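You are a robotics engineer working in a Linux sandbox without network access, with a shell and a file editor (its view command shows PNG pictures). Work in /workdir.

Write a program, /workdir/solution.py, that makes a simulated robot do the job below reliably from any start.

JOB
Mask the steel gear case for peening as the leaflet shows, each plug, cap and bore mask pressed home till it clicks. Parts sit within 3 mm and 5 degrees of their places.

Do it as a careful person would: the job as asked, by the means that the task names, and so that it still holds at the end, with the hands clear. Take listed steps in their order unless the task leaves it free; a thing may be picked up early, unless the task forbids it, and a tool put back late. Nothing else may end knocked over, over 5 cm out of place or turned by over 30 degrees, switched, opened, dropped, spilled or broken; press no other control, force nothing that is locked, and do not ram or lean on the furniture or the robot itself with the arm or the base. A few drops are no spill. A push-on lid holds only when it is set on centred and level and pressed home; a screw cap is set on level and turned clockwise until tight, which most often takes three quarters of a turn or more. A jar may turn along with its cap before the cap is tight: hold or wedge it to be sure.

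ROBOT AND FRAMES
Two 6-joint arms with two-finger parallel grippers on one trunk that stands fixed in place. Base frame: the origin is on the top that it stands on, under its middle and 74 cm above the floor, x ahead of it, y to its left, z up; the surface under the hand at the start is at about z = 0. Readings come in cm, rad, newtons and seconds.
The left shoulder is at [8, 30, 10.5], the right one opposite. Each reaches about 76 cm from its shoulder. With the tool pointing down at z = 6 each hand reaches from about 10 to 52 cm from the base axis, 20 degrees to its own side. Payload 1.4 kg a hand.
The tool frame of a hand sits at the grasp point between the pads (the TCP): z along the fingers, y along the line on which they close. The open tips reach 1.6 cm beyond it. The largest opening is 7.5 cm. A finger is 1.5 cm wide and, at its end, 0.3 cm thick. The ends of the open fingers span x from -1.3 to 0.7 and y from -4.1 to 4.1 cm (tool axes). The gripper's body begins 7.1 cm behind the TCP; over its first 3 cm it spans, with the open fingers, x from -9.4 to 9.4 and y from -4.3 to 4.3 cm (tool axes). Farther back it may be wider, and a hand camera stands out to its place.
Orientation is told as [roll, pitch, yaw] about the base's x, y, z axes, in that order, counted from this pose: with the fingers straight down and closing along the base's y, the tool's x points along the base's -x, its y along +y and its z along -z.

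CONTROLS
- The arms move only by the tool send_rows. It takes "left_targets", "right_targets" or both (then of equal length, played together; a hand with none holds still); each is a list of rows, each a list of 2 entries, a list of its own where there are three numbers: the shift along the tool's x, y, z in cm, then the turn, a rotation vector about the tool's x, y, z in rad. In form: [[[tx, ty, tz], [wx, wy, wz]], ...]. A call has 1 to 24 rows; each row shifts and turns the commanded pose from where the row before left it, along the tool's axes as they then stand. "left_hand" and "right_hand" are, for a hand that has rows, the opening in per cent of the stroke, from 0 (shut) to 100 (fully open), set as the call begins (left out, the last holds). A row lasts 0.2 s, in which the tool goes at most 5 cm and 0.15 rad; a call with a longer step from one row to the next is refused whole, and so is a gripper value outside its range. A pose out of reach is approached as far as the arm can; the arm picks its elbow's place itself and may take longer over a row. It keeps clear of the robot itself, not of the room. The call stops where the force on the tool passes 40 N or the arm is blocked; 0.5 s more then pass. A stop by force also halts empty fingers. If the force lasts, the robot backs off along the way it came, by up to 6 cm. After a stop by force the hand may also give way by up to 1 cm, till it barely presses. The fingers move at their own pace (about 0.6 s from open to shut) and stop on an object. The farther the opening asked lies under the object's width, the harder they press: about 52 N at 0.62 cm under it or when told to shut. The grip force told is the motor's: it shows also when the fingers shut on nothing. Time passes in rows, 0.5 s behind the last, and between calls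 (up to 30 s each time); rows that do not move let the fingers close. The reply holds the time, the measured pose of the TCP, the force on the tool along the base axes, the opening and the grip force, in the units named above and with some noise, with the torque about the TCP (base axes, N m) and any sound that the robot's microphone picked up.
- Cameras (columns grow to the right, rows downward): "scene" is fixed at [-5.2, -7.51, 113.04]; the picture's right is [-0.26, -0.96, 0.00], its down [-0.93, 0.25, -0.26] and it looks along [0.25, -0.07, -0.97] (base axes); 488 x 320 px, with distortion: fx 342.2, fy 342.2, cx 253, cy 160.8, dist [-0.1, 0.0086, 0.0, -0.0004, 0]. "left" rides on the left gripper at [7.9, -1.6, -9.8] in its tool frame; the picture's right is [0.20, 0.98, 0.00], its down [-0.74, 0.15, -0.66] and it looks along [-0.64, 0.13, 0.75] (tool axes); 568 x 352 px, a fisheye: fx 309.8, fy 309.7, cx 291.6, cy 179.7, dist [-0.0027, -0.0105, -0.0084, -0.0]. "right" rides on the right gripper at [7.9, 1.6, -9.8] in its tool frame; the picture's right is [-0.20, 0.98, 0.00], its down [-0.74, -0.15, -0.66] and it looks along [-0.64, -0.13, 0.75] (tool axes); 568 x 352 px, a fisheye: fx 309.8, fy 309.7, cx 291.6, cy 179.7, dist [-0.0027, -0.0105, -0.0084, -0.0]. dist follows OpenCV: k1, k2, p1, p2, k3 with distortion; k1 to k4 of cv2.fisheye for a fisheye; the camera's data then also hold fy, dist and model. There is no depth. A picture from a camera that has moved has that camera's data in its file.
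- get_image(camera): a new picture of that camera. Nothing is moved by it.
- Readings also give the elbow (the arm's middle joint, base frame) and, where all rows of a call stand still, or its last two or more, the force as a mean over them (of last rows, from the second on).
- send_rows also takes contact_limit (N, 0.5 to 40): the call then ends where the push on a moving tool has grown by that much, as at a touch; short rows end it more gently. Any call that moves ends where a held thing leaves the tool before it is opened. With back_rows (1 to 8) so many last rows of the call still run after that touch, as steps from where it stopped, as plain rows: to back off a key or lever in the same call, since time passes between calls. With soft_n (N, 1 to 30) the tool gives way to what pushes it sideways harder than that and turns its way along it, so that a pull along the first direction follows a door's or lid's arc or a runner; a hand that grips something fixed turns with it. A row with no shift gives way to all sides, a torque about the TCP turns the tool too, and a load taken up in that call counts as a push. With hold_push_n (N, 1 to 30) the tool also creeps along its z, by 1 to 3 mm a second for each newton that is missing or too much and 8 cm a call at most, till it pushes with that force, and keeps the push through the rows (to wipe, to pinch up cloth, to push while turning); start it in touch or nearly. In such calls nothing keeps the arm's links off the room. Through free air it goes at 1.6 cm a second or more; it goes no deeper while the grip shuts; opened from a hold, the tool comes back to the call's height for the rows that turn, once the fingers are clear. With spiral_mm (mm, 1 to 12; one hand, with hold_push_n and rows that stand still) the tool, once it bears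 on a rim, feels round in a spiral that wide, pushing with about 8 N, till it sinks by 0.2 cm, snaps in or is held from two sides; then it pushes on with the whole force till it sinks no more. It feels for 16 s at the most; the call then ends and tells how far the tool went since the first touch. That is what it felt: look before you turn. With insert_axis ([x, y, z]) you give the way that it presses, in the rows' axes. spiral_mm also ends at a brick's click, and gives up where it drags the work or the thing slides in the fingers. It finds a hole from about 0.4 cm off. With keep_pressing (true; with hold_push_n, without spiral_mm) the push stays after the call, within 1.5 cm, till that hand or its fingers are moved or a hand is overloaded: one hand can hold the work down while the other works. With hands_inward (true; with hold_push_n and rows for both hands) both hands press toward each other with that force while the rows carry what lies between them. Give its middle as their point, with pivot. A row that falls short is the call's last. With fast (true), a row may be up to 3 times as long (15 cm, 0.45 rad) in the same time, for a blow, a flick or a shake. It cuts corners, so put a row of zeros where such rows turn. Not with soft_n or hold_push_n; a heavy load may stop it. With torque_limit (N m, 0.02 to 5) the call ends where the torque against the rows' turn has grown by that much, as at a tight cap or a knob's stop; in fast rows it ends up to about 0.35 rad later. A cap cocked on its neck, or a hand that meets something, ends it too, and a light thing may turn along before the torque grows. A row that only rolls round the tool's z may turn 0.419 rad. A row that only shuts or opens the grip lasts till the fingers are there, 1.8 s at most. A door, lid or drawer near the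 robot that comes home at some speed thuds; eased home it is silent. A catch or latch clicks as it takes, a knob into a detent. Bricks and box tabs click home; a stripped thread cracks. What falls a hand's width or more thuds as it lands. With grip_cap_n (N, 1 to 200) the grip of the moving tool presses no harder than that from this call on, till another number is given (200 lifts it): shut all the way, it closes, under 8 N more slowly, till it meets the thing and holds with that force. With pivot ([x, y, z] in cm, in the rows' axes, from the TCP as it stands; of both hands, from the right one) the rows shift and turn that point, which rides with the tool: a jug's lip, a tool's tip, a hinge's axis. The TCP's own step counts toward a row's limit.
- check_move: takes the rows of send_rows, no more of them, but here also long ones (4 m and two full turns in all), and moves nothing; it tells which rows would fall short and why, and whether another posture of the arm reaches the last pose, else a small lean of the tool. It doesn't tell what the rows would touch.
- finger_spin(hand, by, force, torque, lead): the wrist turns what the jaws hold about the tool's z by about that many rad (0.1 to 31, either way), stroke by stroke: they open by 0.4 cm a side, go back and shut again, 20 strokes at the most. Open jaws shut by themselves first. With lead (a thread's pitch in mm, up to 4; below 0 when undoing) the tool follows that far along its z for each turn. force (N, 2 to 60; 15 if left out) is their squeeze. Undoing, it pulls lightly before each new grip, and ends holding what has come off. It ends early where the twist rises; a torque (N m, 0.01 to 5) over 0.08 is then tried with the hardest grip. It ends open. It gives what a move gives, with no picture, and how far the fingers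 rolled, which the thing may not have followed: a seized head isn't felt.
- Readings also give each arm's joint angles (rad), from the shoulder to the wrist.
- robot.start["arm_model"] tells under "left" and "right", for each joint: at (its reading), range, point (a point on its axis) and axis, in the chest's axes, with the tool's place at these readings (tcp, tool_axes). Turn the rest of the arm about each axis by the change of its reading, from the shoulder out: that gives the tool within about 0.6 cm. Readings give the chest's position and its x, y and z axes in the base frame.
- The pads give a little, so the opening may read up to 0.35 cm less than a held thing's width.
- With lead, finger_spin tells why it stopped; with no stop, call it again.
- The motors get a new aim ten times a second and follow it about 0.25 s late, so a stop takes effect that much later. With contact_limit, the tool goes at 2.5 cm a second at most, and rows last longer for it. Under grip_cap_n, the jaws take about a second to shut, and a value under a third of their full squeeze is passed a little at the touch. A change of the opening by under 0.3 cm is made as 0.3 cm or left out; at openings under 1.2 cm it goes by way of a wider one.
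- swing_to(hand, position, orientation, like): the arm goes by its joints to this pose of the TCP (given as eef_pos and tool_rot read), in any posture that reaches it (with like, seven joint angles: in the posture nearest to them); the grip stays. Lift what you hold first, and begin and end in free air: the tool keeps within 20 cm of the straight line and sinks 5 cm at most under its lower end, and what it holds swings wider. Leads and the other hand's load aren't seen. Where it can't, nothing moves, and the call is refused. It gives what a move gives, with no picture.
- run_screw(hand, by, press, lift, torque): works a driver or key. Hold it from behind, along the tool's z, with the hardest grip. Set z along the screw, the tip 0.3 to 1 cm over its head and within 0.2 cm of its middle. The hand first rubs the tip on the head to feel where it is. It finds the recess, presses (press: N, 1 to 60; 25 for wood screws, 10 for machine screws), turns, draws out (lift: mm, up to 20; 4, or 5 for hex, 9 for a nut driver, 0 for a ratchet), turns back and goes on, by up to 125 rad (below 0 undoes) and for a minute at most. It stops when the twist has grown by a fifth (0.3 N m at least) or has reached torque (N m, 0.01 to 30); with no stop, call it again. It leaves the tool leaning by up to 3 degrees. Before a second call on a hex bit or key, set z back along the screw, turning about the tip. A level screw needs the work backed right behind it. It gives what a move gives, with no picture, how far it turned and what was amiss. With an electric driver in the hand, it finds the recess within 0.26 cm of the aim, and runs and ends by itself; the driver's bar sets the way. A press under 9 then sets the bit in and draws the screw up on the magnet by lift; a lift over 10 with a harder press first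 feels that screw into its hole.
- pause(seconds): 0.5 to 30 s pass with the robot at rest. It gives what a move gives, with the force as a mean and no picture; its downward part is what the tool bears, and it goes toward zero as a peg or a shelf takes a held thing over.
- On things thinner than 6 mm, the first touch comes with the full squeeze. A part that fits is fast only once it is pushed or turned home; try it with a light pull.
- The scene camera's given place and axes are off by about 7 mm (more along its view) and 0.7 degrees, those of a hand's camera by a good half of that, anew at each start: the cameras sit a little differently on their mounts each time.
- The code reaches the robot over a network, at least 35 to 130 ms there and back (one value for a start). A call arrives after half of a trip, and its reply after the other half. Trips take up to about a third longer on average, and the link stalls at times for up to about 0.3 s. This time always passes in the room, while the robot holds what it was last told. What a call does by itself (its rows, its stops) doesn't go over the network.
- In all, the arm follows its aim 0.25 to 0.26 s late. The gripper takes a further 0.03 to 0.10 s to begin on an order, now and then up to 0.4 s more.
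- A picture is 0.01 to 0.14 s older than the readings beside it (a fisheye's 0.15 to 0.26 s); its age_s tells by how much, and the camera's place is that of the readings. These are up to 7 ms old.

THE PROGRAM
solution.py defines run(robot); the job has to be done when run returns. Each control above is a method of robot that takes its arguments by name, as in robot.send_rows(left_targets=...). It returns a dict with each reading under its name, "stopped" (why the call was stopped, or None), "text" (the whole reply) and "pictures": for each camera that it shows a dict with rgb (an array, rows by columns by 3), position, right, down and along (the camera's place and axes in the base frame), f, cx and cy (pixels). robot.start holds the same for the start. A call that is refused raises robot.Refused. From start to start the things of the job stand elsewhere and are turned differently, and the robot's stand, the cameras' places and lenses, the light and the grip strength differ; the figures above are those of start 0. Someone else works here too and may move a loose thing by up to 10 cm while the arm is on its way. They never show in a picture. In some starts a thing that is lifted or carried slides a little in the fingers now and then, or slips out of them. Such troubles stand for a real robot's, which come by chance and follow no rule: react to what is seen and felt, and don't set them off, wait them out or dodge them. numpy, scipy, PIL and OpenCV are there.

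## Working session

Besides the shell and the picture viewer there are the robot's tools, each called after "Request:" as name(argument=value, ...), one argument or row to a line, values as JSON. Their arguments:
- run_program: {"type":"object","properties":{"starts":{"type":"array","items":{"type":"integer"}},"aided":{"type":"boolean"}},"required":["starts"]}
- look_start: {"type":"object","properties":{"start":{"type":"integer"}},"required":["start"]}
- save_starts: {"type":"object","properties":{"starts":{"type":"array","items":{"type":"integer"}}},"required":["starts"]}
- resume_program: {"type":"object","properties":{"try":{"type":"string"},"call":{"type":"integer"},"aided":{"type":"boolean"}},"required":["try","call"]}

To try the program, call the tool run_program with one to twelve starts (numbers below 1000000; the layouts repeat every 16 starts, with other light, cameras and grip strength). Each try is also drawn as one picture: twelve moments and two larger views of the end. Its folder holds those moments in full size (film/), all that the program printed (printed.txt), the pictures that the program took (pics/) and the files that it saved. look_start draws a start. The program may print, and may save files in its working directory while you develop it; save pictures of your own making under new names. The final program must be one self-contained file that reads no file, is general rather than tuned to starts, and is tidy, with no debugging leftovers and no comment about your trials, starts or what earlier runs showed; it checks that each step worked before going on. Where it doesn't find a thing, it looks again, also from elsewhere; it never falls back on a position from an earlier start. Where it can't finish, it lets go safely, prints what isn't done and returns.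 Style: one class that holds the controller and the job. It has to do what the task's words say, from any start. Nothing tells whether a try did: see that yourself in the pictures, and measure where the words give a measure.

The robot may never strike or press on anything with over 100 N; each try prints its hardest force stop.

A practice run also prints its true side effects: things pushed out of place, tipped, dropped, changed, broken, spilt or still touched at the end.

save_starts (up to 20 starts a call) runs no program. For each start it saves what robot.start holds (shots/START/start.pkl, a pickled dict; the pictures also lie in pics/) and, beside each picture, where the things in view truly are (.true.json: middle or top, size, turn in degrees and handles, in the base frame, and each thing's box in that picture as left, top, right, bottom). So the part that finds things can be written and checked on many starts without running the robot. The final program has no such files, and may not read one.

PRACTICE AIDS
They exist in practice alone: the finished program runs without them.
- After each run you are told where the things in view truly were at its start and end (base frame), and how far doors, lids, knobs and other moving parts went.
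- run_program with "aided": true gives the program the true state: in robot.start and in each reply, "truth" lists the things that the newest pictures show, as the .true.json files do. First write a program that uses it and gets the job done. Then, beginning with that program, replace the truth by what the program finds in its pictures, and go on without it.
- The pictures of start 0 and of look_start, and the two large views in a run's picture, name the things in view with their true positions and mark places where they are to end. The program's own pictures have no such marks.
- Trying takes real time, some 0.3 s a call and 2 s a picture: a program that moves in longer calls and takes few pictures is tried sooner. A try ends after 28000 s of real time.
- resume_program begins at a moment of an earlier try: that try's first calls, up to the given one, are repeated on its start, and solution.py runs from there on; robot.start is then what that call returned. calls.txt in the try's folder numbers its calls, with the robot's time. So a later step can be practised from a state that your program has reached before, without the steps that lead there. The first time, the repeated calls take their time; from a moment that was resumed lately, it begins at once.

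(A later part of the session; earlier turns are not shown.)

```bash
cd /workdir && grep -h "squash" runs/012_start*/notes.txt; wc runs/012_start*/notes.txt; cut -c1-210 runs/012_start10/notes.txt | grep -v "^   case\|^   settle" | sed -n 1,170p
```

```text
   squash green [(6, 1.89, 10.5), (25, 1.76, 25.2), (200, 1.69, 51.8), (12, 1.85, 12.5)]
   squash orange [(6, 2.11, 7.1), (25, 2.02, 22.0), (200, 1.96, 48.5), (12, 2.05, 14.6)]
   squash red [(6, 1.06, 20.5), (25, 1.06, 26.9), (200, 0.99, 46.9), (12, 1.08, 14.2)]
   squash yellow [(6, 1.03, 19.1), (25, 1.01, 27.2), (200, 0.99, 49.4), (12, 1.06, 14.3)]
   squash blue [(6, 1.01, 9.1), (25, 0.81, 23.6), (200, 0.66, 51.9), (12, 0.92, 14.9)]
   squash white [(6, 0.99, 17.4), (25, 0.95, 24.1), (200, 0.77, 51.7), (12, 1.06, 15.2)]
   squash green [(6, 1.93, 8.0), (25, 1.76, 23.8), (200, 1.69, 52.8), (12, 1.83, 13.8)]
   squash orange [(6, 2.06, 8.8), (25, 1.97, 25.3), (200, 1.93, 51.1), (12, 2.02, 15.0)]
   squash red [(6, 0.57, 6.6), (25, 0.5, 23.5), (200, 0.48, 53.2), (12, 0.53, 13.8)]
   squash yellow [(6, 1.04, 20.8), (25, 1.02, 29.0), (200, 0.99, 50.7), (12, 1.06, 14.1)]
   squash blue [(6, 1.55, 8.2), (25, 0.87, 27.7), (200, 0.85, 27.6), (12, 0.85, 27.7)]
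   squash white [(6, 1.18, 10.3), (25, 0.97, 22.4), (200, 0.76, 53.7), (12, 1.06, 14.0)]
   squash green [(6, 1.86, 10.3), (25, 1.75, 21.2), (200, 1.67, 55.9), (12, 1.82, 14.2)]
   squash orange [(6, 2.09, 7.3), (25, 2.01, 21.1), (200, 1.94, 52.9), (12, 2.01, 15.8)]
   squash red [(6, 0.57, 8.3), (25, 0.49, 24.3), (200, 0.46, 56.2), (12, 0.53, 14.4)]
   squash yellow [(6, 1.1, 8.9), (25, 1.03, 25.1), (200, 0.99, 52.3), (12, 1.06, 15.1)]
   squash blue [(6, 0.8, 29.9), (25, 0.8, 29.8), (200, 0.8, 30.1), (12, 0.8, 29.9)]
   squash white [(6, 1.14, 9.3), (25, 0.91, 28.0), (200, 0.76, 53.8), (12, 1.03, 16.3)]
   squash green [(6, 1.86, 7.9), (25, 1.74, 20.8), (200, 1.65, 56.1), (12, 1.8, 13.6)]
   squash orange [(6, 2.09, 7.6), (25, 2.03, 21.4), (200, 1.97, 52.6), (12, 2.03, 15.5)]
   squash red [(6, 0.58, 7.4), (25, 0.52, 21.2), (200, 0.46, 56.5), (12, 0.52, 14.0)]
   squash yellow [(6, 1.42, 7.6), (25, 1.33, 21.8), (200, 1.25, 55.6), (12, 1.33, 15.1)]
   squash white [(6, 1.16, 9.3), (25, 0.87, 28.8), (200, 0.87, 27.8), (12, 0.87, 29.0)]
   787   9567  53968 runs/012_start0/notes.txt
   451   5511  31077 runs/012_start10/notes.txt
  1018  13137  72159 runs/012_start3/notes.txt
   364   4586  25851 runs/012_start4/notes.txt
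  2620  32801 183055 total
[0 t=0 real=0] calibrate
[43 t=48 real=94] sweep
errors left [ 0.1  -0.48 -0.57  0.09 -0.81  1.33  0.72  0.74  0.43  0.33] [ 0.42 -0.03 -0.98] [-0.29  0.3   0.13]
errors right [-1.25 -0.08  1.1   1.19  0.86 -0.06  0.15 -0.23  0.97  1.45] [-0.22 -0.07  0.14] [-0.18  0.16 -0.05]
case [32.38  3.7   0.  ] [('blue', [36.0, -37.0], 0.25), ('blue', [30.0, -34.0], 0.74), ('blue', [23.0, 31.0], 1.0), ('blue', [42.0, 33.0], 1.0), ('blue', [33.0, -36.0], 1.0), ('blue', [29.0, -35.0], 1.0), ('bl
[70 t=75 real=142] advance green
[70 t=75 real=142] examine ('green', array([35.06, 49.33,  1.2 ]))
   track 74 green share 1.00 hits 110 moved [ 0.03 -0.03 -0.16] turn 2 mid [34.83 49.75  1.54] tilt 2
[74 t=80 real=149] pick ('green', array([34.83, 49.75,  1.54]))
   plan left fit 3.3 z [-0.14  0.17 -0.98] score 1.25
   track 79 green share 0.91 hits 100 moved [ 0.04  0.12 -0.2 ] turn 2 mid [34.87 49.88  1.34] tilt 1
   plan left fit 3.3 z [-0.14  0.17 -0.98] score 1.38
   shut left 1.88 10.6
   squash green [(6, 1.93, 8.0), (25, 1.76, 23.8), (200, 1.69, 52.8), (12, 1.83, 13.8)]
[91 t=100 real=179] fit left
   track 94 green share 0.52 hits 46 moved [ 0.11 -0.22  0.1 ] turn 9 mid [32.44  8.23  8.33] tilt 8
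   held foot [0.38 0.42 3.09] axis [-0.13 -0.11 -0.99]
   mouth 94 foot-mouth [-0.17  0.27  3.75] way 0.218 tilt [ 5.67 -6.3 ]
   trim 4 0.143 -> 0.033
   track 101 green share 0.82 hits 81 moved [-0.13  0.2   0.04] turn 7 mid [32.25  8.47  4.54] tilt 7
   held foot [ 0.54 -0.01  3.06] axis [-0.18  0.   -0.98]
   mouth 101 foot-mouth [ 0.11 -0.32 -0.07] way 0.317 tilt [-2.64  6.67]
   trim 4 0.224 -> 0.106
   track 108 green share 0.90 hits 88 moved [-0.01  0.02 -0.01] turn 1 mid [32.41  8.44  5.23] tilt 1
   held foot [ 0.55 -0.04  3.07] axis [-0.17  0.01 -0.98]
   mouth 108 foot-mouth [ 0.04 -0.06  0.61] way 0.193 tilt [ 0.75 -0.66]
   trim 4 0.193 -> 0.084
   track 114 green share 0.88 hits 86 moved [ 0.  0. -0.] turn 0 mid [32.45  8.28  5.26] tilt 2
   held foot [ 0.55 -0.03  3.07] axis [-0.17  0.01 -0.98]
   mouth 114 foot-mouth [-0.04  0.11  0.64] way 0.045 tilt [ 1.06 -1.34]
[114 t=155 real=259] dip left
   lower 1.39 foot-mouth [-0.01 -0.05 -0.74] F [-1.5, 1.2, 0.9]
   reply 119 send_rows None ['heard: snap']
   pressed True calls 1 [ 0.02  0.01 -1.  ] F [1.24, -1.05, 11.02] [2.1, -1.6, 14.8] 2.07
[123 t=166 real=272] advance orange
[123 t=166 real=272] examine ('orange', array([  7.28, -10.5 ,   1.2 ]))
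   track 128 orange share 0.12 hits 13 moved [-0.34 -0.27  0.06] turn 1 mid [  5.43 -10.59   1.76] tilt 1
!! no small bore mask where one seemed to be
[131 t=174 real=285] let_go
[131 t=174 real=285] advance orange
[134 t=176 real=289] examine ('orange', array([ 8.04, -9.65,  1.2 ]))
   track 137 orange share 1.00 hits 110 moved [0.8  0.45 0.27] turn 0 mid [ 6.77 -9.54  1.97] tilt 0
[137 t=179 real=294] pick ('orange', array([ 6.77, -9.54,  1.97]))
   plan right fit 3.3 z [ 0.17  0.14 -0.98] score 1.25
   track 142 orange share 0.96 hits 110 moved [ 0.26  0.17 -0.13] turn 0 mid [ 7.03 -9.37  1.84] tilt 0
   plan right fit 3.3 z [ 0.17  0.14 -0.98] score 1.38
   shut right 2.06 9.6
   squash orange [(6, 2.06, 8.8), (25, 1.97, 25.3), (200, 1.93, 51.1), (12, 2.02, 15.0)]
[155 t=200 real=325] fit right
   track 158 orange share 0.86 hits 77 moved [ 0.09  0.11 -0.12] turn 2 mid [32.42 -1.62  8.22] tilt 2
   held foot [0.63 0.09 3.26] axis [-0.22 -0.04 -0.98]
   mouth 158 foot-mouth [-0.29 -0.19  3.59] way 0.249 tilt [ 1.49 -1.73]
   trim 4 0.114 -> 0.067
   track 165 orange share 0.80 hits 80 moved [-0.07 -0.04  0.09] turn 3 mid [31.98 -1.66  4.91] tilt 4
   held foot [0.63 0.04 3.16] axis [-0.18  0.   -0.98]
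   mouth 165 foot-mouth [ 0.06 -0.12  0.27] way 0.170 tilt [2.52 3.03]
   trim 4 0.170 -> 0.049
   track 171 orange share 0.82 hits 84 moved [-0.03 -0.03  0.02] turn 1 mid [32.   -1.49  4.94] tilt 3
   held foot [0.66 0.06 3.14] axis [-0.18 -0.01 -0.98]
   mouth 171 foot-mouth [-0.03  0.04  0.29] way 0.034 tilt [2.68 1.87]
[171 t=238 real=390] dip right
   lower 1.04 foot-mouth [ 0.06 -0.01 -0.39] F [-2.4, -3.5, -0.4]
   lower 0.51 foot-mouth [ 0.04 -0.05 -0.75] F [-0.5, -0.8, 1.6]
   reply 178 send_rows None ['heard: snap']
   pressed True calls 2 [ 0.    0.07 -1.17] F [-0.34, -1.29, 20.47] [-0.3, -2.1, 23.2] 2.03
[182 t=251 real=419] advance red
[182 t=251 real=419] examine ('red', array([ 43.01, -17.48,   0.8 ]))
   track 186 red share 0.95 hits 61 moved [ 0.01 -0.01 -0.2 ] turn 3 mid [ 43.33 -17.54   0.57] tilt 97
   track 186 red share 0.68 hits 39 moved [ 0.07  0.03 -0.08] turn 7 mid [ 43.25 -17.5    1.23] tilt 125
   track 186 red share 0.43 hits 21 moved [-0.04 -0.04 -0.09] turn 3 mid [ 43.21 -17.53   1.01] tilt 51
   track 186 red share 0.23 hits 9 moved [-0.21  0.05 -0.07] turn 2 mid [ 42.83 -17.52   1.33] tilt 178
[186 t=254 real=424] pick ('red', array([ 43.33, -17.54,   0.57]))
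   plan right pass 2.5 z [ 0.  0. -1.] score 1.25
   track 191 red share 1.00 hits 73 moved [ 0.01  0.07 -0.2 ] turn 2 mid [ 43.34 -17.47   0.37] tilt 95
   plan right pass 2.5 z [ 0.  0. -1.] score 1.40
   shut right 0.55 13.5
   squash red [(6, 0.57, 6.6), (25, 0.5, 23.5), (200, 0.48, 53.2), (12, 0.53, 13.8)]
[203 t=275 real=455] pass_on right
   refused swing_to it found no way there; nothing moved
   track 210 red share 0.79 hits 59 moved [-0.12  0.13 -0.1 ] turn 8 mid [15.58  7.02 10.58] tilt 51
   held foot [-0.08  0.01  0.86] axis [0.98 0.   0.22]
   track 217 red share 0.87 hits 39 moved [ 0.43 -0.27  0.28] turn 3 mid [16.03  6.77 10.86] tilt 54
   shut left 1.04 20.1
[223 t=304 real=506] fit left
   track 226 red share 0.90 hits 27 moved [ 0.03  0.05 -0.1 ] turn 2 mid [38.68 10.51  8.1 ] tilt 2
   held foot [ 0.47 -0.02  3.11] axis [-0.19  0.02 -0.98]
   mouth 226 foot-mouth [-0.1  -0.09  3.92] way 0.470 tilt [1.83 0.76]
   trim 4 0.232 -> 0.096
   track 233 red share 0.94 hits 31 moved [-0.    0.02  0.01] turn 5 mid [38.75 10.6   4.45] tilt 5
   held foot [ 0.6  -0.02  3.08] axis [-0.27  0.01 -0.96]
   mouth 233 foot-mouth [0.3  0.03 0.25] way 0.309 tilt [-5.08 -1.03]
   trim 4 0.140 -> 0.008
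   track 240 red share 0.90 hits 27 moved [ 0.01 -0.01  0.03] turn 8 mid [38.79 10.41  4.87] tilt 9
   held foot [ 0.39 -0.    3.08] axis [-0.13  0.01 -0.99]
   mouth 240 foot-mouth [-0.33  0.09  0.66] way 0.307 tilt [ 8.82 -0.7 ]
   trim 4 0.134 -> 0.116
   track 247 red share 0.94 hits 30 moved [0.01 0.03 0.01] turn 3 mid [38.88 10.39  4.85] tilt 4
   held foot [ 0.49 -0.04  3.06] axis [-0.18  0.04 -0.98]
   mouth 247 foot-mouth [0.11 0.16 0.66] way 0.147 tilt [-3.31  0.57]
   trim 4 0.147 -> 0.006
   track 253 red share 0.90 hits 27 moved [-0.    0.02  0.05] turn 4 mid [38.79 10.29  4.84] tilt 1
   held foot [ 0.42 -0.01  3.02] axis [-0.13  0.01 -0.99]
   mouth 253 foot-mouth [-0.11  0.13  0.64] way 0.078 tilt [ 0.3  -0.75]
   trim 1 0.078 -> 0.024
   track 256 red share 0.84 hits 26 moved [0.02 0.03 0.03] turn 2 mid [38.84 10.38  4.89] tilt 3
   held foot [0.51 0.02 2.98] axis [-0.16 -0.01 -0.99]
   mouth 256 foot-mouth [0.07 0.19 0.69] way 0.124 tilt [-2.07 -2.06]
[256 t=381 real=633] dip left
   lower 1.44 foot-mouth [ 0.07  0.06 -0.24] F [-1.0, 0.6, 0.7]
   lower 0.66 foot-mouth [ 0.12  0.03 -0.77] F [-0.5, 0.9, 1.9]
   reply 262 send_rows None ['heard: snap']
   pressed True calls 1 [ 0.18  0.03 -1.03] F [1.65, -0.92, 11.33] [1.6, -0.6, 13.6] 1.04
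[266 t=394 real=654] advance yellow
[266 t=394 real=654] examine ('yellow', array([31.34, 39.89,  1.1 ]))
   track 271 yellow share 0.81 hits 56 moved [-0.03 -0.02 -0.21] turn 6 mid [31.03 40.3   0.82] tilt 105
   track 271 yellow share 0.55 hits 37 moved [-0.04  0.   -0.15] turn 6 mid [31.07 40.38  1.16] tilt 55
   track 271 yellow share 0.64 hits 41 moved [-0.    0.   -0.18] turn 15 mid [31.05 40.34  1.24] tilt 118
   track 271 yellow share 0.28 hits 16 moved [-0.17 -0.18  0.13] turn 2 mid [30.89 40.19  1.53] tilt 178
[271 t=398 real=661] pick ('yellow', array([31.03, 40.3 ,  0.82]))
   plan left pass 3.1 z [ 0.  0. -1.] score 1.25
   track 276 yellow share 0.90 hits 72 moved [ 0.14  0.22 -0.12] turn 2 mid [31.18 40.51  0.7 ] tilt 103
   plan left pass 3.1 z [ 0.  0. -1.] score 1.39
   shut left 1.04 21.1
   squash yellow [(6, 1.04, 20.8), (25, 1.02, 29.0), (200, 0.99, 50.7), (12, 1.06, 14.1)]
[289 t=420 real=692] pass_on left
   track 293 yellow share 0.78 hits 62 moved [-0.09 -0.09  0.02] turn 0 mid [17.12 10.58 10.32] tilt 52
   held foot [-0.21  0.07  0.7 ] axis [0.98 0.01 0.22]
   track 299 yellow share 0.91 hits 50 moved [0.09 0.49 0.18] turn 3 mid [17.19 11.07 10.49] tilt 55
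   shut right 1.41 8.3
[306 t=438 real=728] fit right
   track 310 yellow share 0.66 hits 31 moved [ 0.13  0.16 -0.08] turn 4 mid [38.64  1.74  7.69] tilt 4
   held foot [ 0.18 -0.04  3.19] axis [-0.15  0.04 -0.99]
   mouth 310 foot-mouth [-0.29  0.13  3.31] way 0.144 tilt [3.42 2.16]
   trim 3 0.417 -> 0.018
   track 316 yellow share 0.79 hits 37 moved [ 0.01  0.02 -0.05] turn 5 mid [38.74  1.51  5.04] tilt 6
   held foot [0.27 0.05 3.22] axis [-0.23 -0.02 -0.97]
   mouth 316 foot-mouth [-0.01 -0.03  0.68] way 0.089 tilt [-3.29 -4.58]
   trim 4 0.251 -> 0.126
   track 323 yellow share 0.81 hits 38 moved [ 0.04  0.03 -0.01] turn 5 mid [38.79  1.68  5.37] tilt 7
   held foot [ 0.14 -0.02  3.26] axis [-0.16  0.02 -0.99]
   mouth 323 foot-mouth [-0.42 -0.17  0.96] way 0.335 tilt [5.55 3.72]
   trim 4 0.169 -> 0.031
   track 330 yellow share 0.77 hits 36 moved [ 0.05  0.01 -0.08] turn 6 mid [38.58  1.57  4.59] tilt 6
   held foot [ 0.23 -0.    3.32] axis [-0.25 -0.01 -0.97]
   mouth 330 foot-mouth [0.1  0.09 0.22] way 0.162 tilt [-5.19 -2.79]
   trim 4 0.147 -> 0.097
   track 337 yellow share 0.80 hits 39 moved [-0.07  0.01  0.02] turn 2 mid [38.49  1.57  5.35] tilt 3
   held foot [0.23 0.09 3.29] axis [-0.22 -0.04 -0.97]
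   mouth 337 foot-mouth [-0.06  0.01  0.94] way 0.077 tilt [ 2.56 -0.78]
   trim 3 0.210 -> 0.032
   track 343 yellow share 0.98 hits 46 moved [ 0.04  0.01 -0.02] turn 1 mid [38.58  1.62  4.99] tilt 0
   held foot [0.22 0.07 3.31] axis [-0.23 -0.04 -0.97]
   mouth 343 foot-mouth [-0.06 -0.1   0.61] way 0.103 tilt [-0.27  0.21]
[343 t=521 real=861] dip right
   lower 1.36 foot-mouth [ 0.22 -0.02 -0.25] F [-0.2, -1.6, 0.3]
   lower 0.65 foot-mouth [ 0.22 -0.01 -0.29] F [-0.3, -2.1, 2.6]
   lower -1.75 foot-mouth [ 0.16 -0.07  0.25] F [-0.1, -1.1, -2.1]
   trim 3 0.117 -> 0.019
   track 354 yellow share 0.81 hits 39 moved [ 0.01 -0.   -0.01] turn 1 mid [38.5   1.66  4.88] tilt 1
   held foot [0.23 0.06 3.32] axis [-0.25 -0.04 -0.97]
   mouth 354 foot-mouth [-0.06  0.13  0.47] way 0.131 tilt [ 0.34 -0.64]
   trim 3 0.131 -> 0.019
   track 359 yellow share 0.74 hits 37 moved [-0.03 -0.01  0.03] turn 1 mid [38.6   1.6   5.15] tilt 2
   held foot [0.23 0.08 3.29] axis [-0.23 -0.04 -0.97]
   mouth 359 foot-mouth [-0.12 -0.    0.77] way 0.004 tilt [ 1.71 -0.21]
[359 t=556 real=914] dip right
   lower 1.52 foot-mouth [-0.15  0.09 -0.61] F [-3.2, -2.9, 0.0]
   reply 364 send_rows None ['heard: snap']
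   pressed True calls 1 [-0.26  0.05 -1.34] F [1.71, 1.83, 9.07] [2.7, 3.0, 11.7] 1.34
[368 t=566 real=933] advance blue
```

```bash
cd /workdir && cut -c1-230 runs/012_start10/notes.txt | grep -v "^   case\|^   settle" | sed -n 171,460p | cut -c1-200 | grep -v "held foot\|trim"
```

```text
[368 t=566 real=933] examine ('blue', array([22.96, 30.96,  0.69]))
   reply 369 swing_to None ['heard: pop']
   track 373 blue share 0.79 hits 50 moved [ 0.01 -0.01 -0.15] turn 3 mid [22.91 31.05  0.54] tilt 90 mouth [0.   0.03 1.1 ]
   track 373 blue share 0.62 hits 38 moved [ 0.04 -0.   -0.14] turn 3 mid [22.82 31.07  1.14] tilt 132 mouth [0.   0.69 1.13]
   track 373 blue share 0.65 hits 39 moved [ 0.05  0.   -0.12] turn 3 mid [22.88 30.99  1.25] tilt 47 mouth [1.   0.7  1.26]
   track 373 blue share 0.41 hits 28 moved [-0.03  0.01 -0.11] turn 5 mid [22.73 30.9   2.18] tilt 93 mouth [0.   0.07 1.  ]
[373 t=571 real=940] pick ('blue', array([22.91, 31.05,  0.54]))
   plan left move 2.28 z [ 0.  0. -1.] score 0.25
   track 377 blue share 0.84 hits 57 moved [-0.    0.02 -0.13] turn 2 mid [22.9  31.07  0.4 ] tilt 91 mouth [1.   0.47 0.93]
   plan left move 2.28 z [ 0.  0. -1.] score 0.39
   shut left 1.55 8.5
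   squash blue [(6, 1.55, 8.2), (25, 0.87, 27.7), (200, 0.85, 27.6), (12, 0.85, 27.7)]
[391 t=596 real=971] put_down left
[397 t=603 real=984] advance blue
[397 t=603 real=984] pick ('blue', array([ 18.  , -14.  ,   0.69]))
   plan left pass 2.28 z [ 0.  0. -1.] score 1.37
   track 401 blue share 0.99 hits 68 moved [ 0.19 -0.01 -0.06] turn 9 mid [ 18.19 -14.01   0.63] tilt 81 mouth [1.   0.59 0.82]
   plan left pass 2.28 z [-0.11 -0.06 -0.99] score 1.34
   shut left 0.99 10.1
[407 t=613 real=998] pass_on left
   track 411 blue share 0.55 hits 33 moved [-0.21 -0.34  0.1 ] turn 4 mid [15.78 -7.42  9.71] tilt 42 mouth [1.   0.48 0.86]
   refused swing_to it found no way there; nothing moved
   track 418 blue share 0.80 hits 35 moved [0.21 0.41 0.05] turn 6 mid [15.95 -6.96  9.76] tilt 47 mouth [1.   0.73 1.16]
   shut right 1.2 8.5
[426 t=640 real=1048] fit right
   track 429 blue share 0.37 hits 14 moved [ 0.08 -0.13 -0.01] turn 2 mid [38.78 -7.51  8.06] tilt 2 mouth [1.   0.67 0.35]
!! the blue cap does not lie in the fingers as it should
[429 t=642 real=1053] let_go
[430 t=644 real=1055] put_down right
[435 t=649 real=1060] advance blue
[435 t=649 real=1060] pick ('blue', array([ 14. , -16. ,   1.3]))
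   plan right fit 2.68 z [ 0.22  0.   -0.98] score 1.39
   track 439 blue share 0.92 hits 59 moved [ 0.12  0.03 -0.19] turn 3 mid [ 14.12 -15.97   1.11] tilt 3 mouth [1.   0.79 0.96]
   plan right fit 2.68 z [ 0.22  0.   -0.98] score 1.39
   shut right 1.01 8.2
[443 t=658 real=1068] fit right
   track 446 blue share 0.68 hits 23 moved [ 0.06 -0.06 -0.03] turn 4 mid [38.66 -7.34  8.06] tilt 5 mouth [1.   0.75 1.08]
   mouth 446 foot-mouth [-0.16 -0.21  1.92] way 0.201 tilt [3.38 3.54]
   track 453 blue share 0.92 hits 36 moved [-0.03  0.06 -0.01] turn 4 mid [38.45 -7.18  6.38] tilt 3 mouth [1.   0.71 1.44]
   mouth 453 foot-mouth [0.03 0.14 0.23] way 0.158 tilt [-1.71 -2.82]
   track 460 blue share 1.00 hits 37 moved [ 0.03 -0.   -0.01] turn 1 mid [38.59 -7.17  6.77] tilt 1 mouth [1.   0.71 1.33]
   mouth 460 foot-mouth [-0.16  0.    0.58] way 0.086 tilt [ 1.13 -0.37]
   track 463 blue share 0.97 hits 36 moved [ 0.02  0.01 -0.02] turn 0 mid [38.52 -7.23  6.76] tilt 1 mouth [1.   0.71 1.44]
   mouth 463 foot-mouth [-0.04 -0.04  0.6 ] way 0.052 tilt [ 0.96 -0.03]
   track 469 blue share 0.95 hits 35 moved [ 0.01  0.01 -0.01] turn 1 mid [38.57 -7.14  6.89] tilt 1 mouth [1.   0.71 1.44]
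   mouth 469 foot-mouth [-0.11  0.03  0.72] way 0.044 tilt [ 0.63 -0.13]
[469 t=716 real=1169] dip right
   lower 1.47 foot-mouth [-0.03  0.05 -0.24] F [-0.6, -1.1, 3.8]
   lower 0.66 foot-mouth [-0.04  0.11 -0.27] F [1.4, 0.8, 6.7]
   lower -1.75 foot-mouth [-0.22 -0.04  0.02] F [2.9, 1.1, -0.1]
   track 481 blue share 0.95 hits 35 moved [ 0.02  0.   -0.01] turn 1 mid [38.52 -7.22  6.87] tilt 1 mouth [1.   0.71 1.44]
   mouth 481 foot-mouth [-0.06 -0.02  0.7 ] way 0.026 tilt [ 1.19 -0.39]
[481 t=742 real=1213] dip right
   lower 1.45 foot-mouth [ 0.03  0.04 -0.26] F [-1.6, -1.8, 2.3]
   lower 0.64 foot-mouth [ 0.04  0.01 -0.3 ] F [-2.2, -1.7, 4.5]
   lower -1.75 foot-mouth [-0.13 -0.    0.35] F [3.4, 2.5, 0.5]
   track 489 blue share 0.84 hits 31 moved [-0.01  0.02 -0.01] turn 1 mid [38.42 -7.29  6.54] tilt 1 mouth [1.   0.7  1.49]
   mouth 489 foot-mouth [0.09 0.03 0.36] way 0.144 tilt [-0.47  0.22]
[489 t=755 real=1237] dip right
   lower 1.11 foot-mouth [ 0.27  0.17 -0.3 ] F [-1.3, -0.7, 3.4]
   lower 0.60 foot-mouth [ 0.27  0.11 -0.34] F [-3.0, -1.5, 4.0]
   lower -1.75 foot-mouth [0.29 0.1  0.05] F [4.5, 2.6, 0.2]
   track 501 blue share 0.89 hits 32 moved [ 0.01  0.01 -0.01] turn 0 mid [38.66 -7.17  7.02] tilt 2 mouth [1.   0.7  1.46]
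   mouth 501 foot-mouth [-0.19 -0.01  0.86] way 0.096 tilt [ 1.56 -0.16]
   track 508 blue share 0.94 hits 34 moved [ 0.03 -0.03 -0.01] turn 2 mid [38.7  -7.17  6.84] tilt 2 mouth [1.   0.7  1.37]
   mouth 508 foot-mouth [-0.23 -0.08  0.72] way 0.165 tilt [ 1.01 -1.12]
   track 514 blue share 0.97 hits 35 moved [ 0.    0.01 -0.01] turn 1 mid [38.67 -7.15  6.78] tilt 1 mouth [1.   0.69 1.4 ]
   mouth 514 foot-mouth [-0.2  -0.02  0.67] way 0.123 tilt [ 0.1  -0.74]
[514 t=813 real=1337] dip right
   lower 1.42 foot-mouth [-0.08  0.05 -0.28] F [-0.8, -1.3, 2.0]
   lower 0.62 foot-mouth [-0.08  0.05 -0.3 ] F [-1.8, -1.9, 2.4]
   lower -1.75 foot-mouth [-0.09  0.05  0.26] F [-2.3, -1.4, -2.3]
   track 525 blue share 0.92 hits 33 moved [ 0.02  0.01 -0.02] turn 0 mid [38.56 -7.13  6.89] tilt 1 mouth [1.   0.69 1.38]
   mouth 525 foot-mouth [-0.11  0.1   0.74] way 0.110 tilt [-0.47 -1.13]
[525 t=838 real=1383] dip right
   lower 1.49 foot-mouth [ 0.07  0.12 -0.3 ] F [-2.2, -2.4, 1.9]
   lower 0.60 foot-mouth [ 0.06  0.06 -0.32] F [0.8, 1.2, 6.0]
   lower -1.75 foot-mouth [ 0.05  0.1  -0.03] F [0.8, -0.3, 0.2]
   track 537 blue share 0.86 hits 32 moved [ 0.01  0.03 -0.02] turn 1 mid [38.64 -7.39  6.8 ] tilt 1 mouth [1.   0.68 1.39]
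   mouth 537 foot-mouth [-0.07 -0.25  0.64] way 0.243 tilt [1.04 1.24]
   track 542 blue share 0.86 hits 31 moved [ 0.02 -0.01 -0.03] turn 1 mid [38.62 -7.28  6.85] tilt 2 mouth [1.   0.7  1.34]
   mouth 542 foot-mouth [-0.15 -0.08  0.68] way 0.103 tilt [ 2.25 -0.09]
   track 548 blue share 0.89 hits 31 moved [ 0.01  0.01 -0.01] turn 0 mid [38.62 -7.35  6.86] tilt 2 mouth [1.   0.7  1.49]
   mouth 548 foot-mouth [-0.09 -0.11  0.7 ] way 0.103 tilt [2.26 0.26]
[548 t=892 real=1475] dip right
   lower 1.45 foot-mouth [ 0.01 -0.04 -0.37] F [-1.4, -1.2, 3.9]
   lower 0.53 foot-mouth [ 0.01 -0.08 -0.4 ] F [-3.4, -1.1, 3.5]
   lower -1.75 foot-mouth [-0.02 -0.12  0.01] F [0.3, 0.3, -1.4]
   track 559 blue share 0.89 hits 32 moved [ 0.01  0.02 -0.  ] turn 1 mid [38.44 -7.36  7.24] tilt 0 mouth [1.   0.68 1.54]
   mouth 559 foot-mouth [ 0.11 -0.02  1.07] way 0.226 tilt [0.5  0.36]
   track 565 blue share 0.92 hits 34 moved [ 0.01 -0.   -0.01] turn 1 mid [38.37 -7.43  6.52] tilt 1 mouth [1.   0.67 1.26]
   mouth 565 foot-mouth [0.19 0.01 0.36] way 0.239 tilt [ 0.03 -0.36]
[565 t=927 real=1539] dip right
   lower 1.11 foot-mouth [ 0.22 -0.01 -0.39] F [-0.6, -0.8, 1.4]
   lower 0.51 foot-mouth [ 0.21  0.02 -0.41] F [-1.6, -1.2, 3.6]
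   lower -1.75 foot-mouth [0.21 0.05 0.14] F [4.1, 3.6, 0.9]
   track 577 blue share 0.97 hits 36 moved [ 0.03  0.01 -0.  ] turn 1 mid [38.78 -7.09  7.32] tilt 1 mouth [1.   0.67 1.33]
   mouth 577 foot-mouth [-0.37 -0.06  1.16] way 0.251 tilt [ 1.17 -0.56]
   track 584 blue share 0.97 hits 36 moved [-0.    0.   -0.02] turn 1 mid [38.61 -7.1   6.03] tilt 1 mouth [1.   0.66 1.31]
   mouth 584 foot-mouth [-0.16 -0.03 -0.11] way 0.180 tilt [-0.34  0.08]
   track 591 blue share 0.89 hits 32 moved [0.01 0.03 0.  ] turn 1 mid [38.74 -7.02  7.09] tilt 1 mouth [1.   0.66 0.99]
   mouth 591 foot-mouth [-0.36  0.01  0.91] way 0.265 tilt [1.12 0.75]
   track 598 blue share 0.94 hits 34 moved [ 0.   -0.01 -0.02] turn 0 mid [38.7  -7.1   6.02] tilt 1 mouth [1.   0.66 1.41]
   mouth 598 foot-mouth [-0.28  0.   -0.1 ] way 0.294 tilt [ 0.62 -0.07]
   track 605 blue share 0.89 hits 32 moved [0.01 0.02 0.02] turn 1 mid [38.81 -6.98  7.34] tilt 0 mouth [1.   0.64 1.01]
   mouth 605 foot-mouth [-0.44 -0.03  1.17] way 0.319 tilt [-0.16  0.31]
[605 t=1020 real=1700] dip right
   lower 1.92 foot-mouth [-0.2   0.02 -0.44] F [-0.7, -1.1, 2.4]
   lower 0.46 foot-mouth [-0.2   0.04 -0.44] F [0.8, 0.2, 6.3]
   lower -1.75 foot-mouth [-0.27 -0.11  0.38] F [2.5, 2.4, -0.5]
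!! the blue cap does not find its seat
[610 t=1029 real=1716] let_go
[611 t=1030 real=1718] put_down right
[616 t=1036 real=1726] advance blue
[616 t=1036 real=1726] pick ('blue', array([ 20. , -34. ,   1.3]))
   plan right fit 2.68 z [ 0.11  0.19 -0.98] score 1.38
   track 620 blue share 0.67 hits 43 moved [ 0.12 -0.21 -0.38] turn 4 mid [ 20.12 -34.21   0.92] tilt 4 mouth [1.   0.8  1.07]
   track 620 blue share 0.68 hits 44 moved [-0.04 -0.19 -0.16] turn 6 mid [ 20.43 -33.88   0.53] tilt 94 mouth [0.   0.72 0.66]
   track 620 blue share 0.60 hits 30 moved [0.1  0.07 0.11] turn 5 mid [ 20.15 -34.14   1.48] tilt 54 mouth [1.   0.98 0.55]
   track 620 blue share 0.60 hits 30 moved [0.12 0.08 0.11] turn 5 mid [ 20.24 -34.06   1.39] tilt 126 mouth [0.   0.98 0.54]
   track 620 blue share 0.64 hits 41 moved [ 0.06 -0.03 -0.29] turn 5 mid [ 20.07 -34.27   1.01] tilt 5 mouth [1.   0.81 1.06]
   plan right pass 2.28 z [ 0.  0. -1.] score 1.25
   track 626 blue share 0.45 hits 33 moved [-0.43 -0.25  0.22] turn 10 mid [ 20.01 -34.13   0.75] tilt 88 mouth [1.   0.5  0.96]
   track 626 blue share 0.67 hits 42 moved [ 0.11  0.01 -0.03] turn 6 mid [ 20.03 -34.26   1.34] tilt 55 mouth [1.   0.9  0.85]
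   track 626 blue share 0.71 hits 44 moved [ 0.09  0.   -0.03] turn 6 mid [ 19.93 -34.33   1.25] tilt 125 mouth [0.   0.9  0.95]
   track 626 blue share 0.85 hits 53 moved [-0.05 -0.06 -0.23] turn 4 mid [ 19.94 -34.28   1.07] tilt 4 mouth [1.   0.9  1.02]
   track 626 blue share 0.73 hits 45 moved [-0.06 -0.07 -0.22] turn 5 mid [ 19.99 -34.23   1.08] tilt 175 mouth [0.   0.91 0.99]
   plan right fit 2.68 z [-0.11 -0.19 -0.98] score 1.33
   track 630 blue share 0.94 hits 61 moved [-0.01 -0.07 -0.07] turn 2 mid [ 19.93 -34.35   1.  ] tilt 2 mouth [1.   0.77 1.  ]
   plan right fit 2.68 z [-0.11 -0.19 -0.98] score 1.39
   shut right 0.85 18.9
[634 t=1054 real=1751] fit right
   track 637 blue share 0.40 hits 17 moved [-0.08  0.15 -0.01] turn 2 mid [38.51 -7.16  7.96] tilt 2 mouth [1.   0.68 0.56]
!! the blue cap does not lie in the fingers as it should
[637 t=1057 real=1757] let_go
[638 t=1058 real=1760] put_down right
[643 t=1064 real=1769] advance white
[643 t=1064 real=1769] examine ('white', array([37.96, 26.69,  1.6 ]))
   track 648 white share 1.00 hits 46 moved [0.04 0.02 0.14] turn 3 mid [37.73 26.75  2.64] tilt 3 mouth [1.   1.   1.01]
   track 648 white share 0.98 hits 45 moved [0.04 0.03 0.14] turn 4 mid [37.72 26.74  2.64] tilt 176 mouth [0.   1.   1.01]
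   track 648 white share 0.37 hits 19 moved [-0.09 -0.06 -0.  ] turn 5 mid [37.84 26.87  0.8 ] tilt 95 mouth [0.   0.2  1.14]
   track 648 white share 0.61 hits 27 moved [0.06 0.04 0.08] turn 5 mid [37.93 26.91  0.98] tilt 5 mouth [1.   0.98 1.  ]
[648 t=1070 real=1777] pick ('white', array([37.73, 26.75,  2.64]))
   plan left fit 2.9 z [-0.    0.22 -0.98] score 1.25
   track 653 white share 0.93 hits 53 moved [-0.06 -0.18 -0.07] turn 2 mid [37.68 26.57  2.57] tilt 3 mouth [1.   0.79 1.13]
   plan left fit 2.9 z [-0.    0.22 -0.98] score 1.39
   shut left 1.18 9.8
   squash white [(6, 1.18, 10.3), (25, 0.97, 22.4), (200, 0.76, 53.7), (12, 1.06, 14.0)]
[665 t=1091 real=1808] fit left
   track 668 white share 0.68 hits 25 moved [-0.12  0.14 -0.17] turn 3 mid [30.07 15.74  7.19] tilt 3 mouth [1.   0.73 0.71]
   mouth 668 foot-mouth [ 0.13 -0.33  2.17] way 0.658 tilt [ 2.51 -1.09]
   track 675 white share 0.84 hits 31 moved [ 0.15 -0.15  0.04] turn 1 mid [30.39 15.2   5.25] tilt 1 mouth [1.   0.73 1.08]
   mouth 675 foot-mouth [-0.09  0.21  0.25] way 0.180 tilt [0.  1.4]
   track 678 white share 0.81 hits 29 moved [-0.02  0.   -0.01] turn 2 mid [30.33 15.38  5.27] tilt 3 mouth [1.   0.71 1.12]
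   mouth 678 foot-mouth [0.04 0.04 0.27] way 0.040 tilt [-1.77  2.43]
[678 t=1118 real=1853] dip left
   lower 1.02 foot-mouth [ 0.06 -0.09 -0.64] F [-1.1, 1.7, 0.2]
   reply 684 send_rows None ['heard: snap']
   pressed True calls 2 [ 0.16 -0.05 -1.33] F [-2.18, -0.64, 23.78] [-3.6, -0.4, 25.7] 1.46
end 1130.6 1868.9644513130188
```

```bash
cd /workdir && cat rep.py tv.py; cat ed.py; cat build.sh; cat runs/012_start10/printed.txt; ls runs/012_start10
```

```text
"""replay helper: views of a logged run with its final calibration"""
import pickle,sys,os
from core import *
np.set_printoptions(precision=2,suppress=True,linewidth=200)
def load(d):
    log,tv,st=pickle.load(open(f'/workdir/runs/{d}/log.pkl','rb'))
    m=Masker(SimpleNamespace(start=log[0][2]))
    for k in ('errors','case','case_fits','finger_fits'): setattr(m,k,st[k])
    m.log,m.tv,m.st=log,tv,st
    return m
def pics(m): return [i for i,(n,k,r) in enumerate(m.log) if n=='get_image']
def view(m,i):
    cam=m.log[i][1]['camera'];j=i
    while m.log[j][0]=='get_image' or isinstance(m.log[j][2],str): j-=1
    m.now=m.log[j][2]
    v=make_view(m.log[i][2]['pictures'][cam]);v.camera,v.readings,v.n=cam,{h:(m.joints(h),m.gap(h)) for h in SIDE},i
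    add_colours(v);return m.place_camera(v)
def crop(v,c,r=24,z=4,img=None):
    img=v.rgb if img is None else img
    M=np.array([[z,0,-z*(c[0]-r)],[0,z,-z*(c[1]-r)]],float)
    return cv2.warpAffine(img,M,(2*r*z,2*r*z),flags=cv2.INTER_CUBIC),M
def sheet(ims,cols,out='/workdir/tmp/a.png'):
    ims=list(ims);ims+=[0*ims[0]]*(-len(ims)%cols)
    cv2.imwrite(out,np.vstack([np.hstack(ims[i:i+cols]) for i in range(0,len(ims),cols)])[...,::-1])
def label(im,t): return cv2.putText(np.ascontiguousarray(im),t,(2,12),0,.42,(255,0,255),1)
"""tv.py run sel... : draws tracked parts (blue = guess, magenta = fit); sel = kind or call numbers"""
from rep import *
def draw(m,rec,r=None,z=None,S=300):
    n,kind,vp,guess,fit,share,hands,spread,span=rec
    v=view(m,n);v.pose=vp;v.hands=hands
    c=project(v,middle(guess if fit is None else fit,kind));d=np.linalg.norm(middle(guess,kind)-vp[:3,3])
    r=int(310/d*max(PARTS[kind].radius*1.35,2.0));z=S/(2*r)
    M=np.array([[z,0,-z*(c[0]-r)],[0,z,-z*(c[1]-r)]],float);im=cv2.warpAffine(v.rgb,M,(S,S),flags=cv2.INTER_CUBIC)
    for P,col in((guess,(0,255,255)),(fit,(255,0,255))):
        if P is None: continue
        pts,_=outline(v,np.linalg.inv(vp)@P,PARTS[kind].shape)
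        for u in project(v,carry(P,pts))@M[:,:2].T+M[:,2]: cv2.circle(im,tuple(int(round(x)) for x in u),1 if col[0] else 0,col,-1)
    return label(im,f'{n} {kind} {share or 0:.2f}')
if __name__=='__main__':
    ims=[]
    for a in sys.argv[1:]:
        if os.path.isdir('runs/'+a): m=load(a);continue
        R=[r for r in m.tv if r[1]==a or str(r[0])==a];best={}
        for r in R:
            if r[0] not in best or (r[5] or 0)>(best[r[0]][5] or 0): best[r[0]]=r
        ims+=[draw(m,r) for r in best.values()]
    sheet(ims[:25],5)
def sub(f,old,new,n=1):
    p='/workdir/src/'+[x for x in ('a_geom.py','b_things.py','c_vision.py','d_plan.py','e_job.py') if x[0]==f][0];s=open(p).read()
    assert s.count(old)>=1,(f,old)
    assert n==0 or s.count(old)==n,(f,s.count(old),old)
    open(p,'w').write(s.replace(old,new))
def between(f,a,b,new):
    p='/workdir/src/'+[x for x in ('a_geom.py','b_things.py','c_vision.py','d_plan.py','e_job.py') if x[0]==f][0];s=open(p).read()
    i=s.index(a);j=s.index(b,i+1) if b else len(s);open(p,'w').write(s[:i]+new+s[j:])
#!/bin/bash
# build.sh final | dev [extra.py]
cd /workdir
cat src/a_geom.py src/b_things.py src/c_vision.py src/d_plan.py src/e_job.py > core.py
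if [ "$1" = final ]; then cp core.py solution.py; else
python3 - "$2" <<'P'
import sys
t=open('dev_tail.py').read()
if sys.argv[1]: t=t.replace('#EXTRA',open(sys.argv[1]).read())
open('solution.py','w').write(open('core.py').read()+t)
P
fi
python3 -m pyflakes core.py 2>/dev/null; python3 -c "import core"
Not fitted: red plug, red plug, red plug, red plug, red plug, yellow plug, yellow plug, yellow plug, blue cap, blue cap, blue cap, blue cap, white cap.
calls.txt
film
film.png
log.pkl
map.png
notes.txt
pics
printed.txt
solution.py
```

```bash
cd /workdir && grep -n "heard" runs/01[0-2]_start*/notes.txt | cut -c1-160; sed -n 355,375p runs/012_start10/calls.txt | cut -c1-220
```

```text
runs/012_start0/notes.txt:76:   reply 149 send_rows None ['heard: snap']
runs/012_start0/notes.txt:125:   reply 223 send_rows None ['heard: snap']
runs/012_start0/notes.txt:166:   reply 298 send_rows None ['heard: snap']
runs/012_start0/notes.txt:228:   reply 403 send_rows None ['heard: snap']
runs/012_start0/notes.txt:268:   reply 465 send_rows None ['heard: thud, thud, thud, thud']
runs/012_start0/notes.txt:269:   reply 466 swing_to None ['heard: thud']
runs/012_start10/notes.txt:53:   reply 119 send_rows None ['heard: snap']
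runs/012_start10/notes.txt:88:   reply 178 send_rows None ['heard: snap']
runs/012_start10/notes.txt:143:   reply 262 send_rows None ['heard: snap']
runs/012_start10/notes.txt:210:   reply 364 send_rows None ['heard: snap']
runs/012_start10/notes.txt:214:   reply 369 swing_to None ['heard: pop']
runs/012_start10/notes.txt:449:   reply 684 send_rows None ['heard: snap']
runs/012_start3/notes.txt:96:   reply 223 send_rows None ['heard: snap']
runs/012_start3/notes.txt:158:   reply 324 send_rows None ['heard: snap']
runs/012_start3/notes.txt:224:   reply 420 send_rows None ['heard: thud']
runs/012_start3/notes.txt:250:   reply 460 send_rows None ['heard: snap']
runs/012_start4/notes.txt:81:   reply 163 send_rows None ['heard: snap']
runs/012_start4/notes.txt:126:   reply 232 send_rows None ['heard: snap']
runs/012_start4/notes.txt:130:   reply 237 swing_to None ['heard: pop']
runs/012_start4/notes.txt:181:   reply 311 send_rows None ['heard: snap']
runs/012_start4/notes.txt:231:   reply 392 send_rows None ['heard: thud']
runs/012_start4/notes.txt:276:   reply 457 send_rows None ['heard: snap']
runs/012_start4/notes.txt:280:   reply 462 swing_to None ['heard: pop']
355 550.6 s send_rows
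356 554.4 s send_rows
357 555.5 s pause
358 555.5 s get_image
359 558.2 s send_rows
360 559.5 s send_rows
361 560.6 s pause
362 560.6 s get_image
363 562.2 s send_rows
364 563.3 s pause
365 563.4 s get_image
366 564.8 s send_rows
367 565.9 s send_rows
368 567.2 s swing_to
369 568.5 s swing_to
370 570.2 s swing_to
371 571.4 s pause
372 571.5 s get_image
373 573.0 s send_rows
374 574.2 s swing_to
375 575.3 s pause
```

```bash
cd /workdir && python3 tv.py 012_start10 373 377 401 411 418 429 439 446 453 460 469 481 620 626 630 637 668 675 678 343
```

```text
(no output)
```

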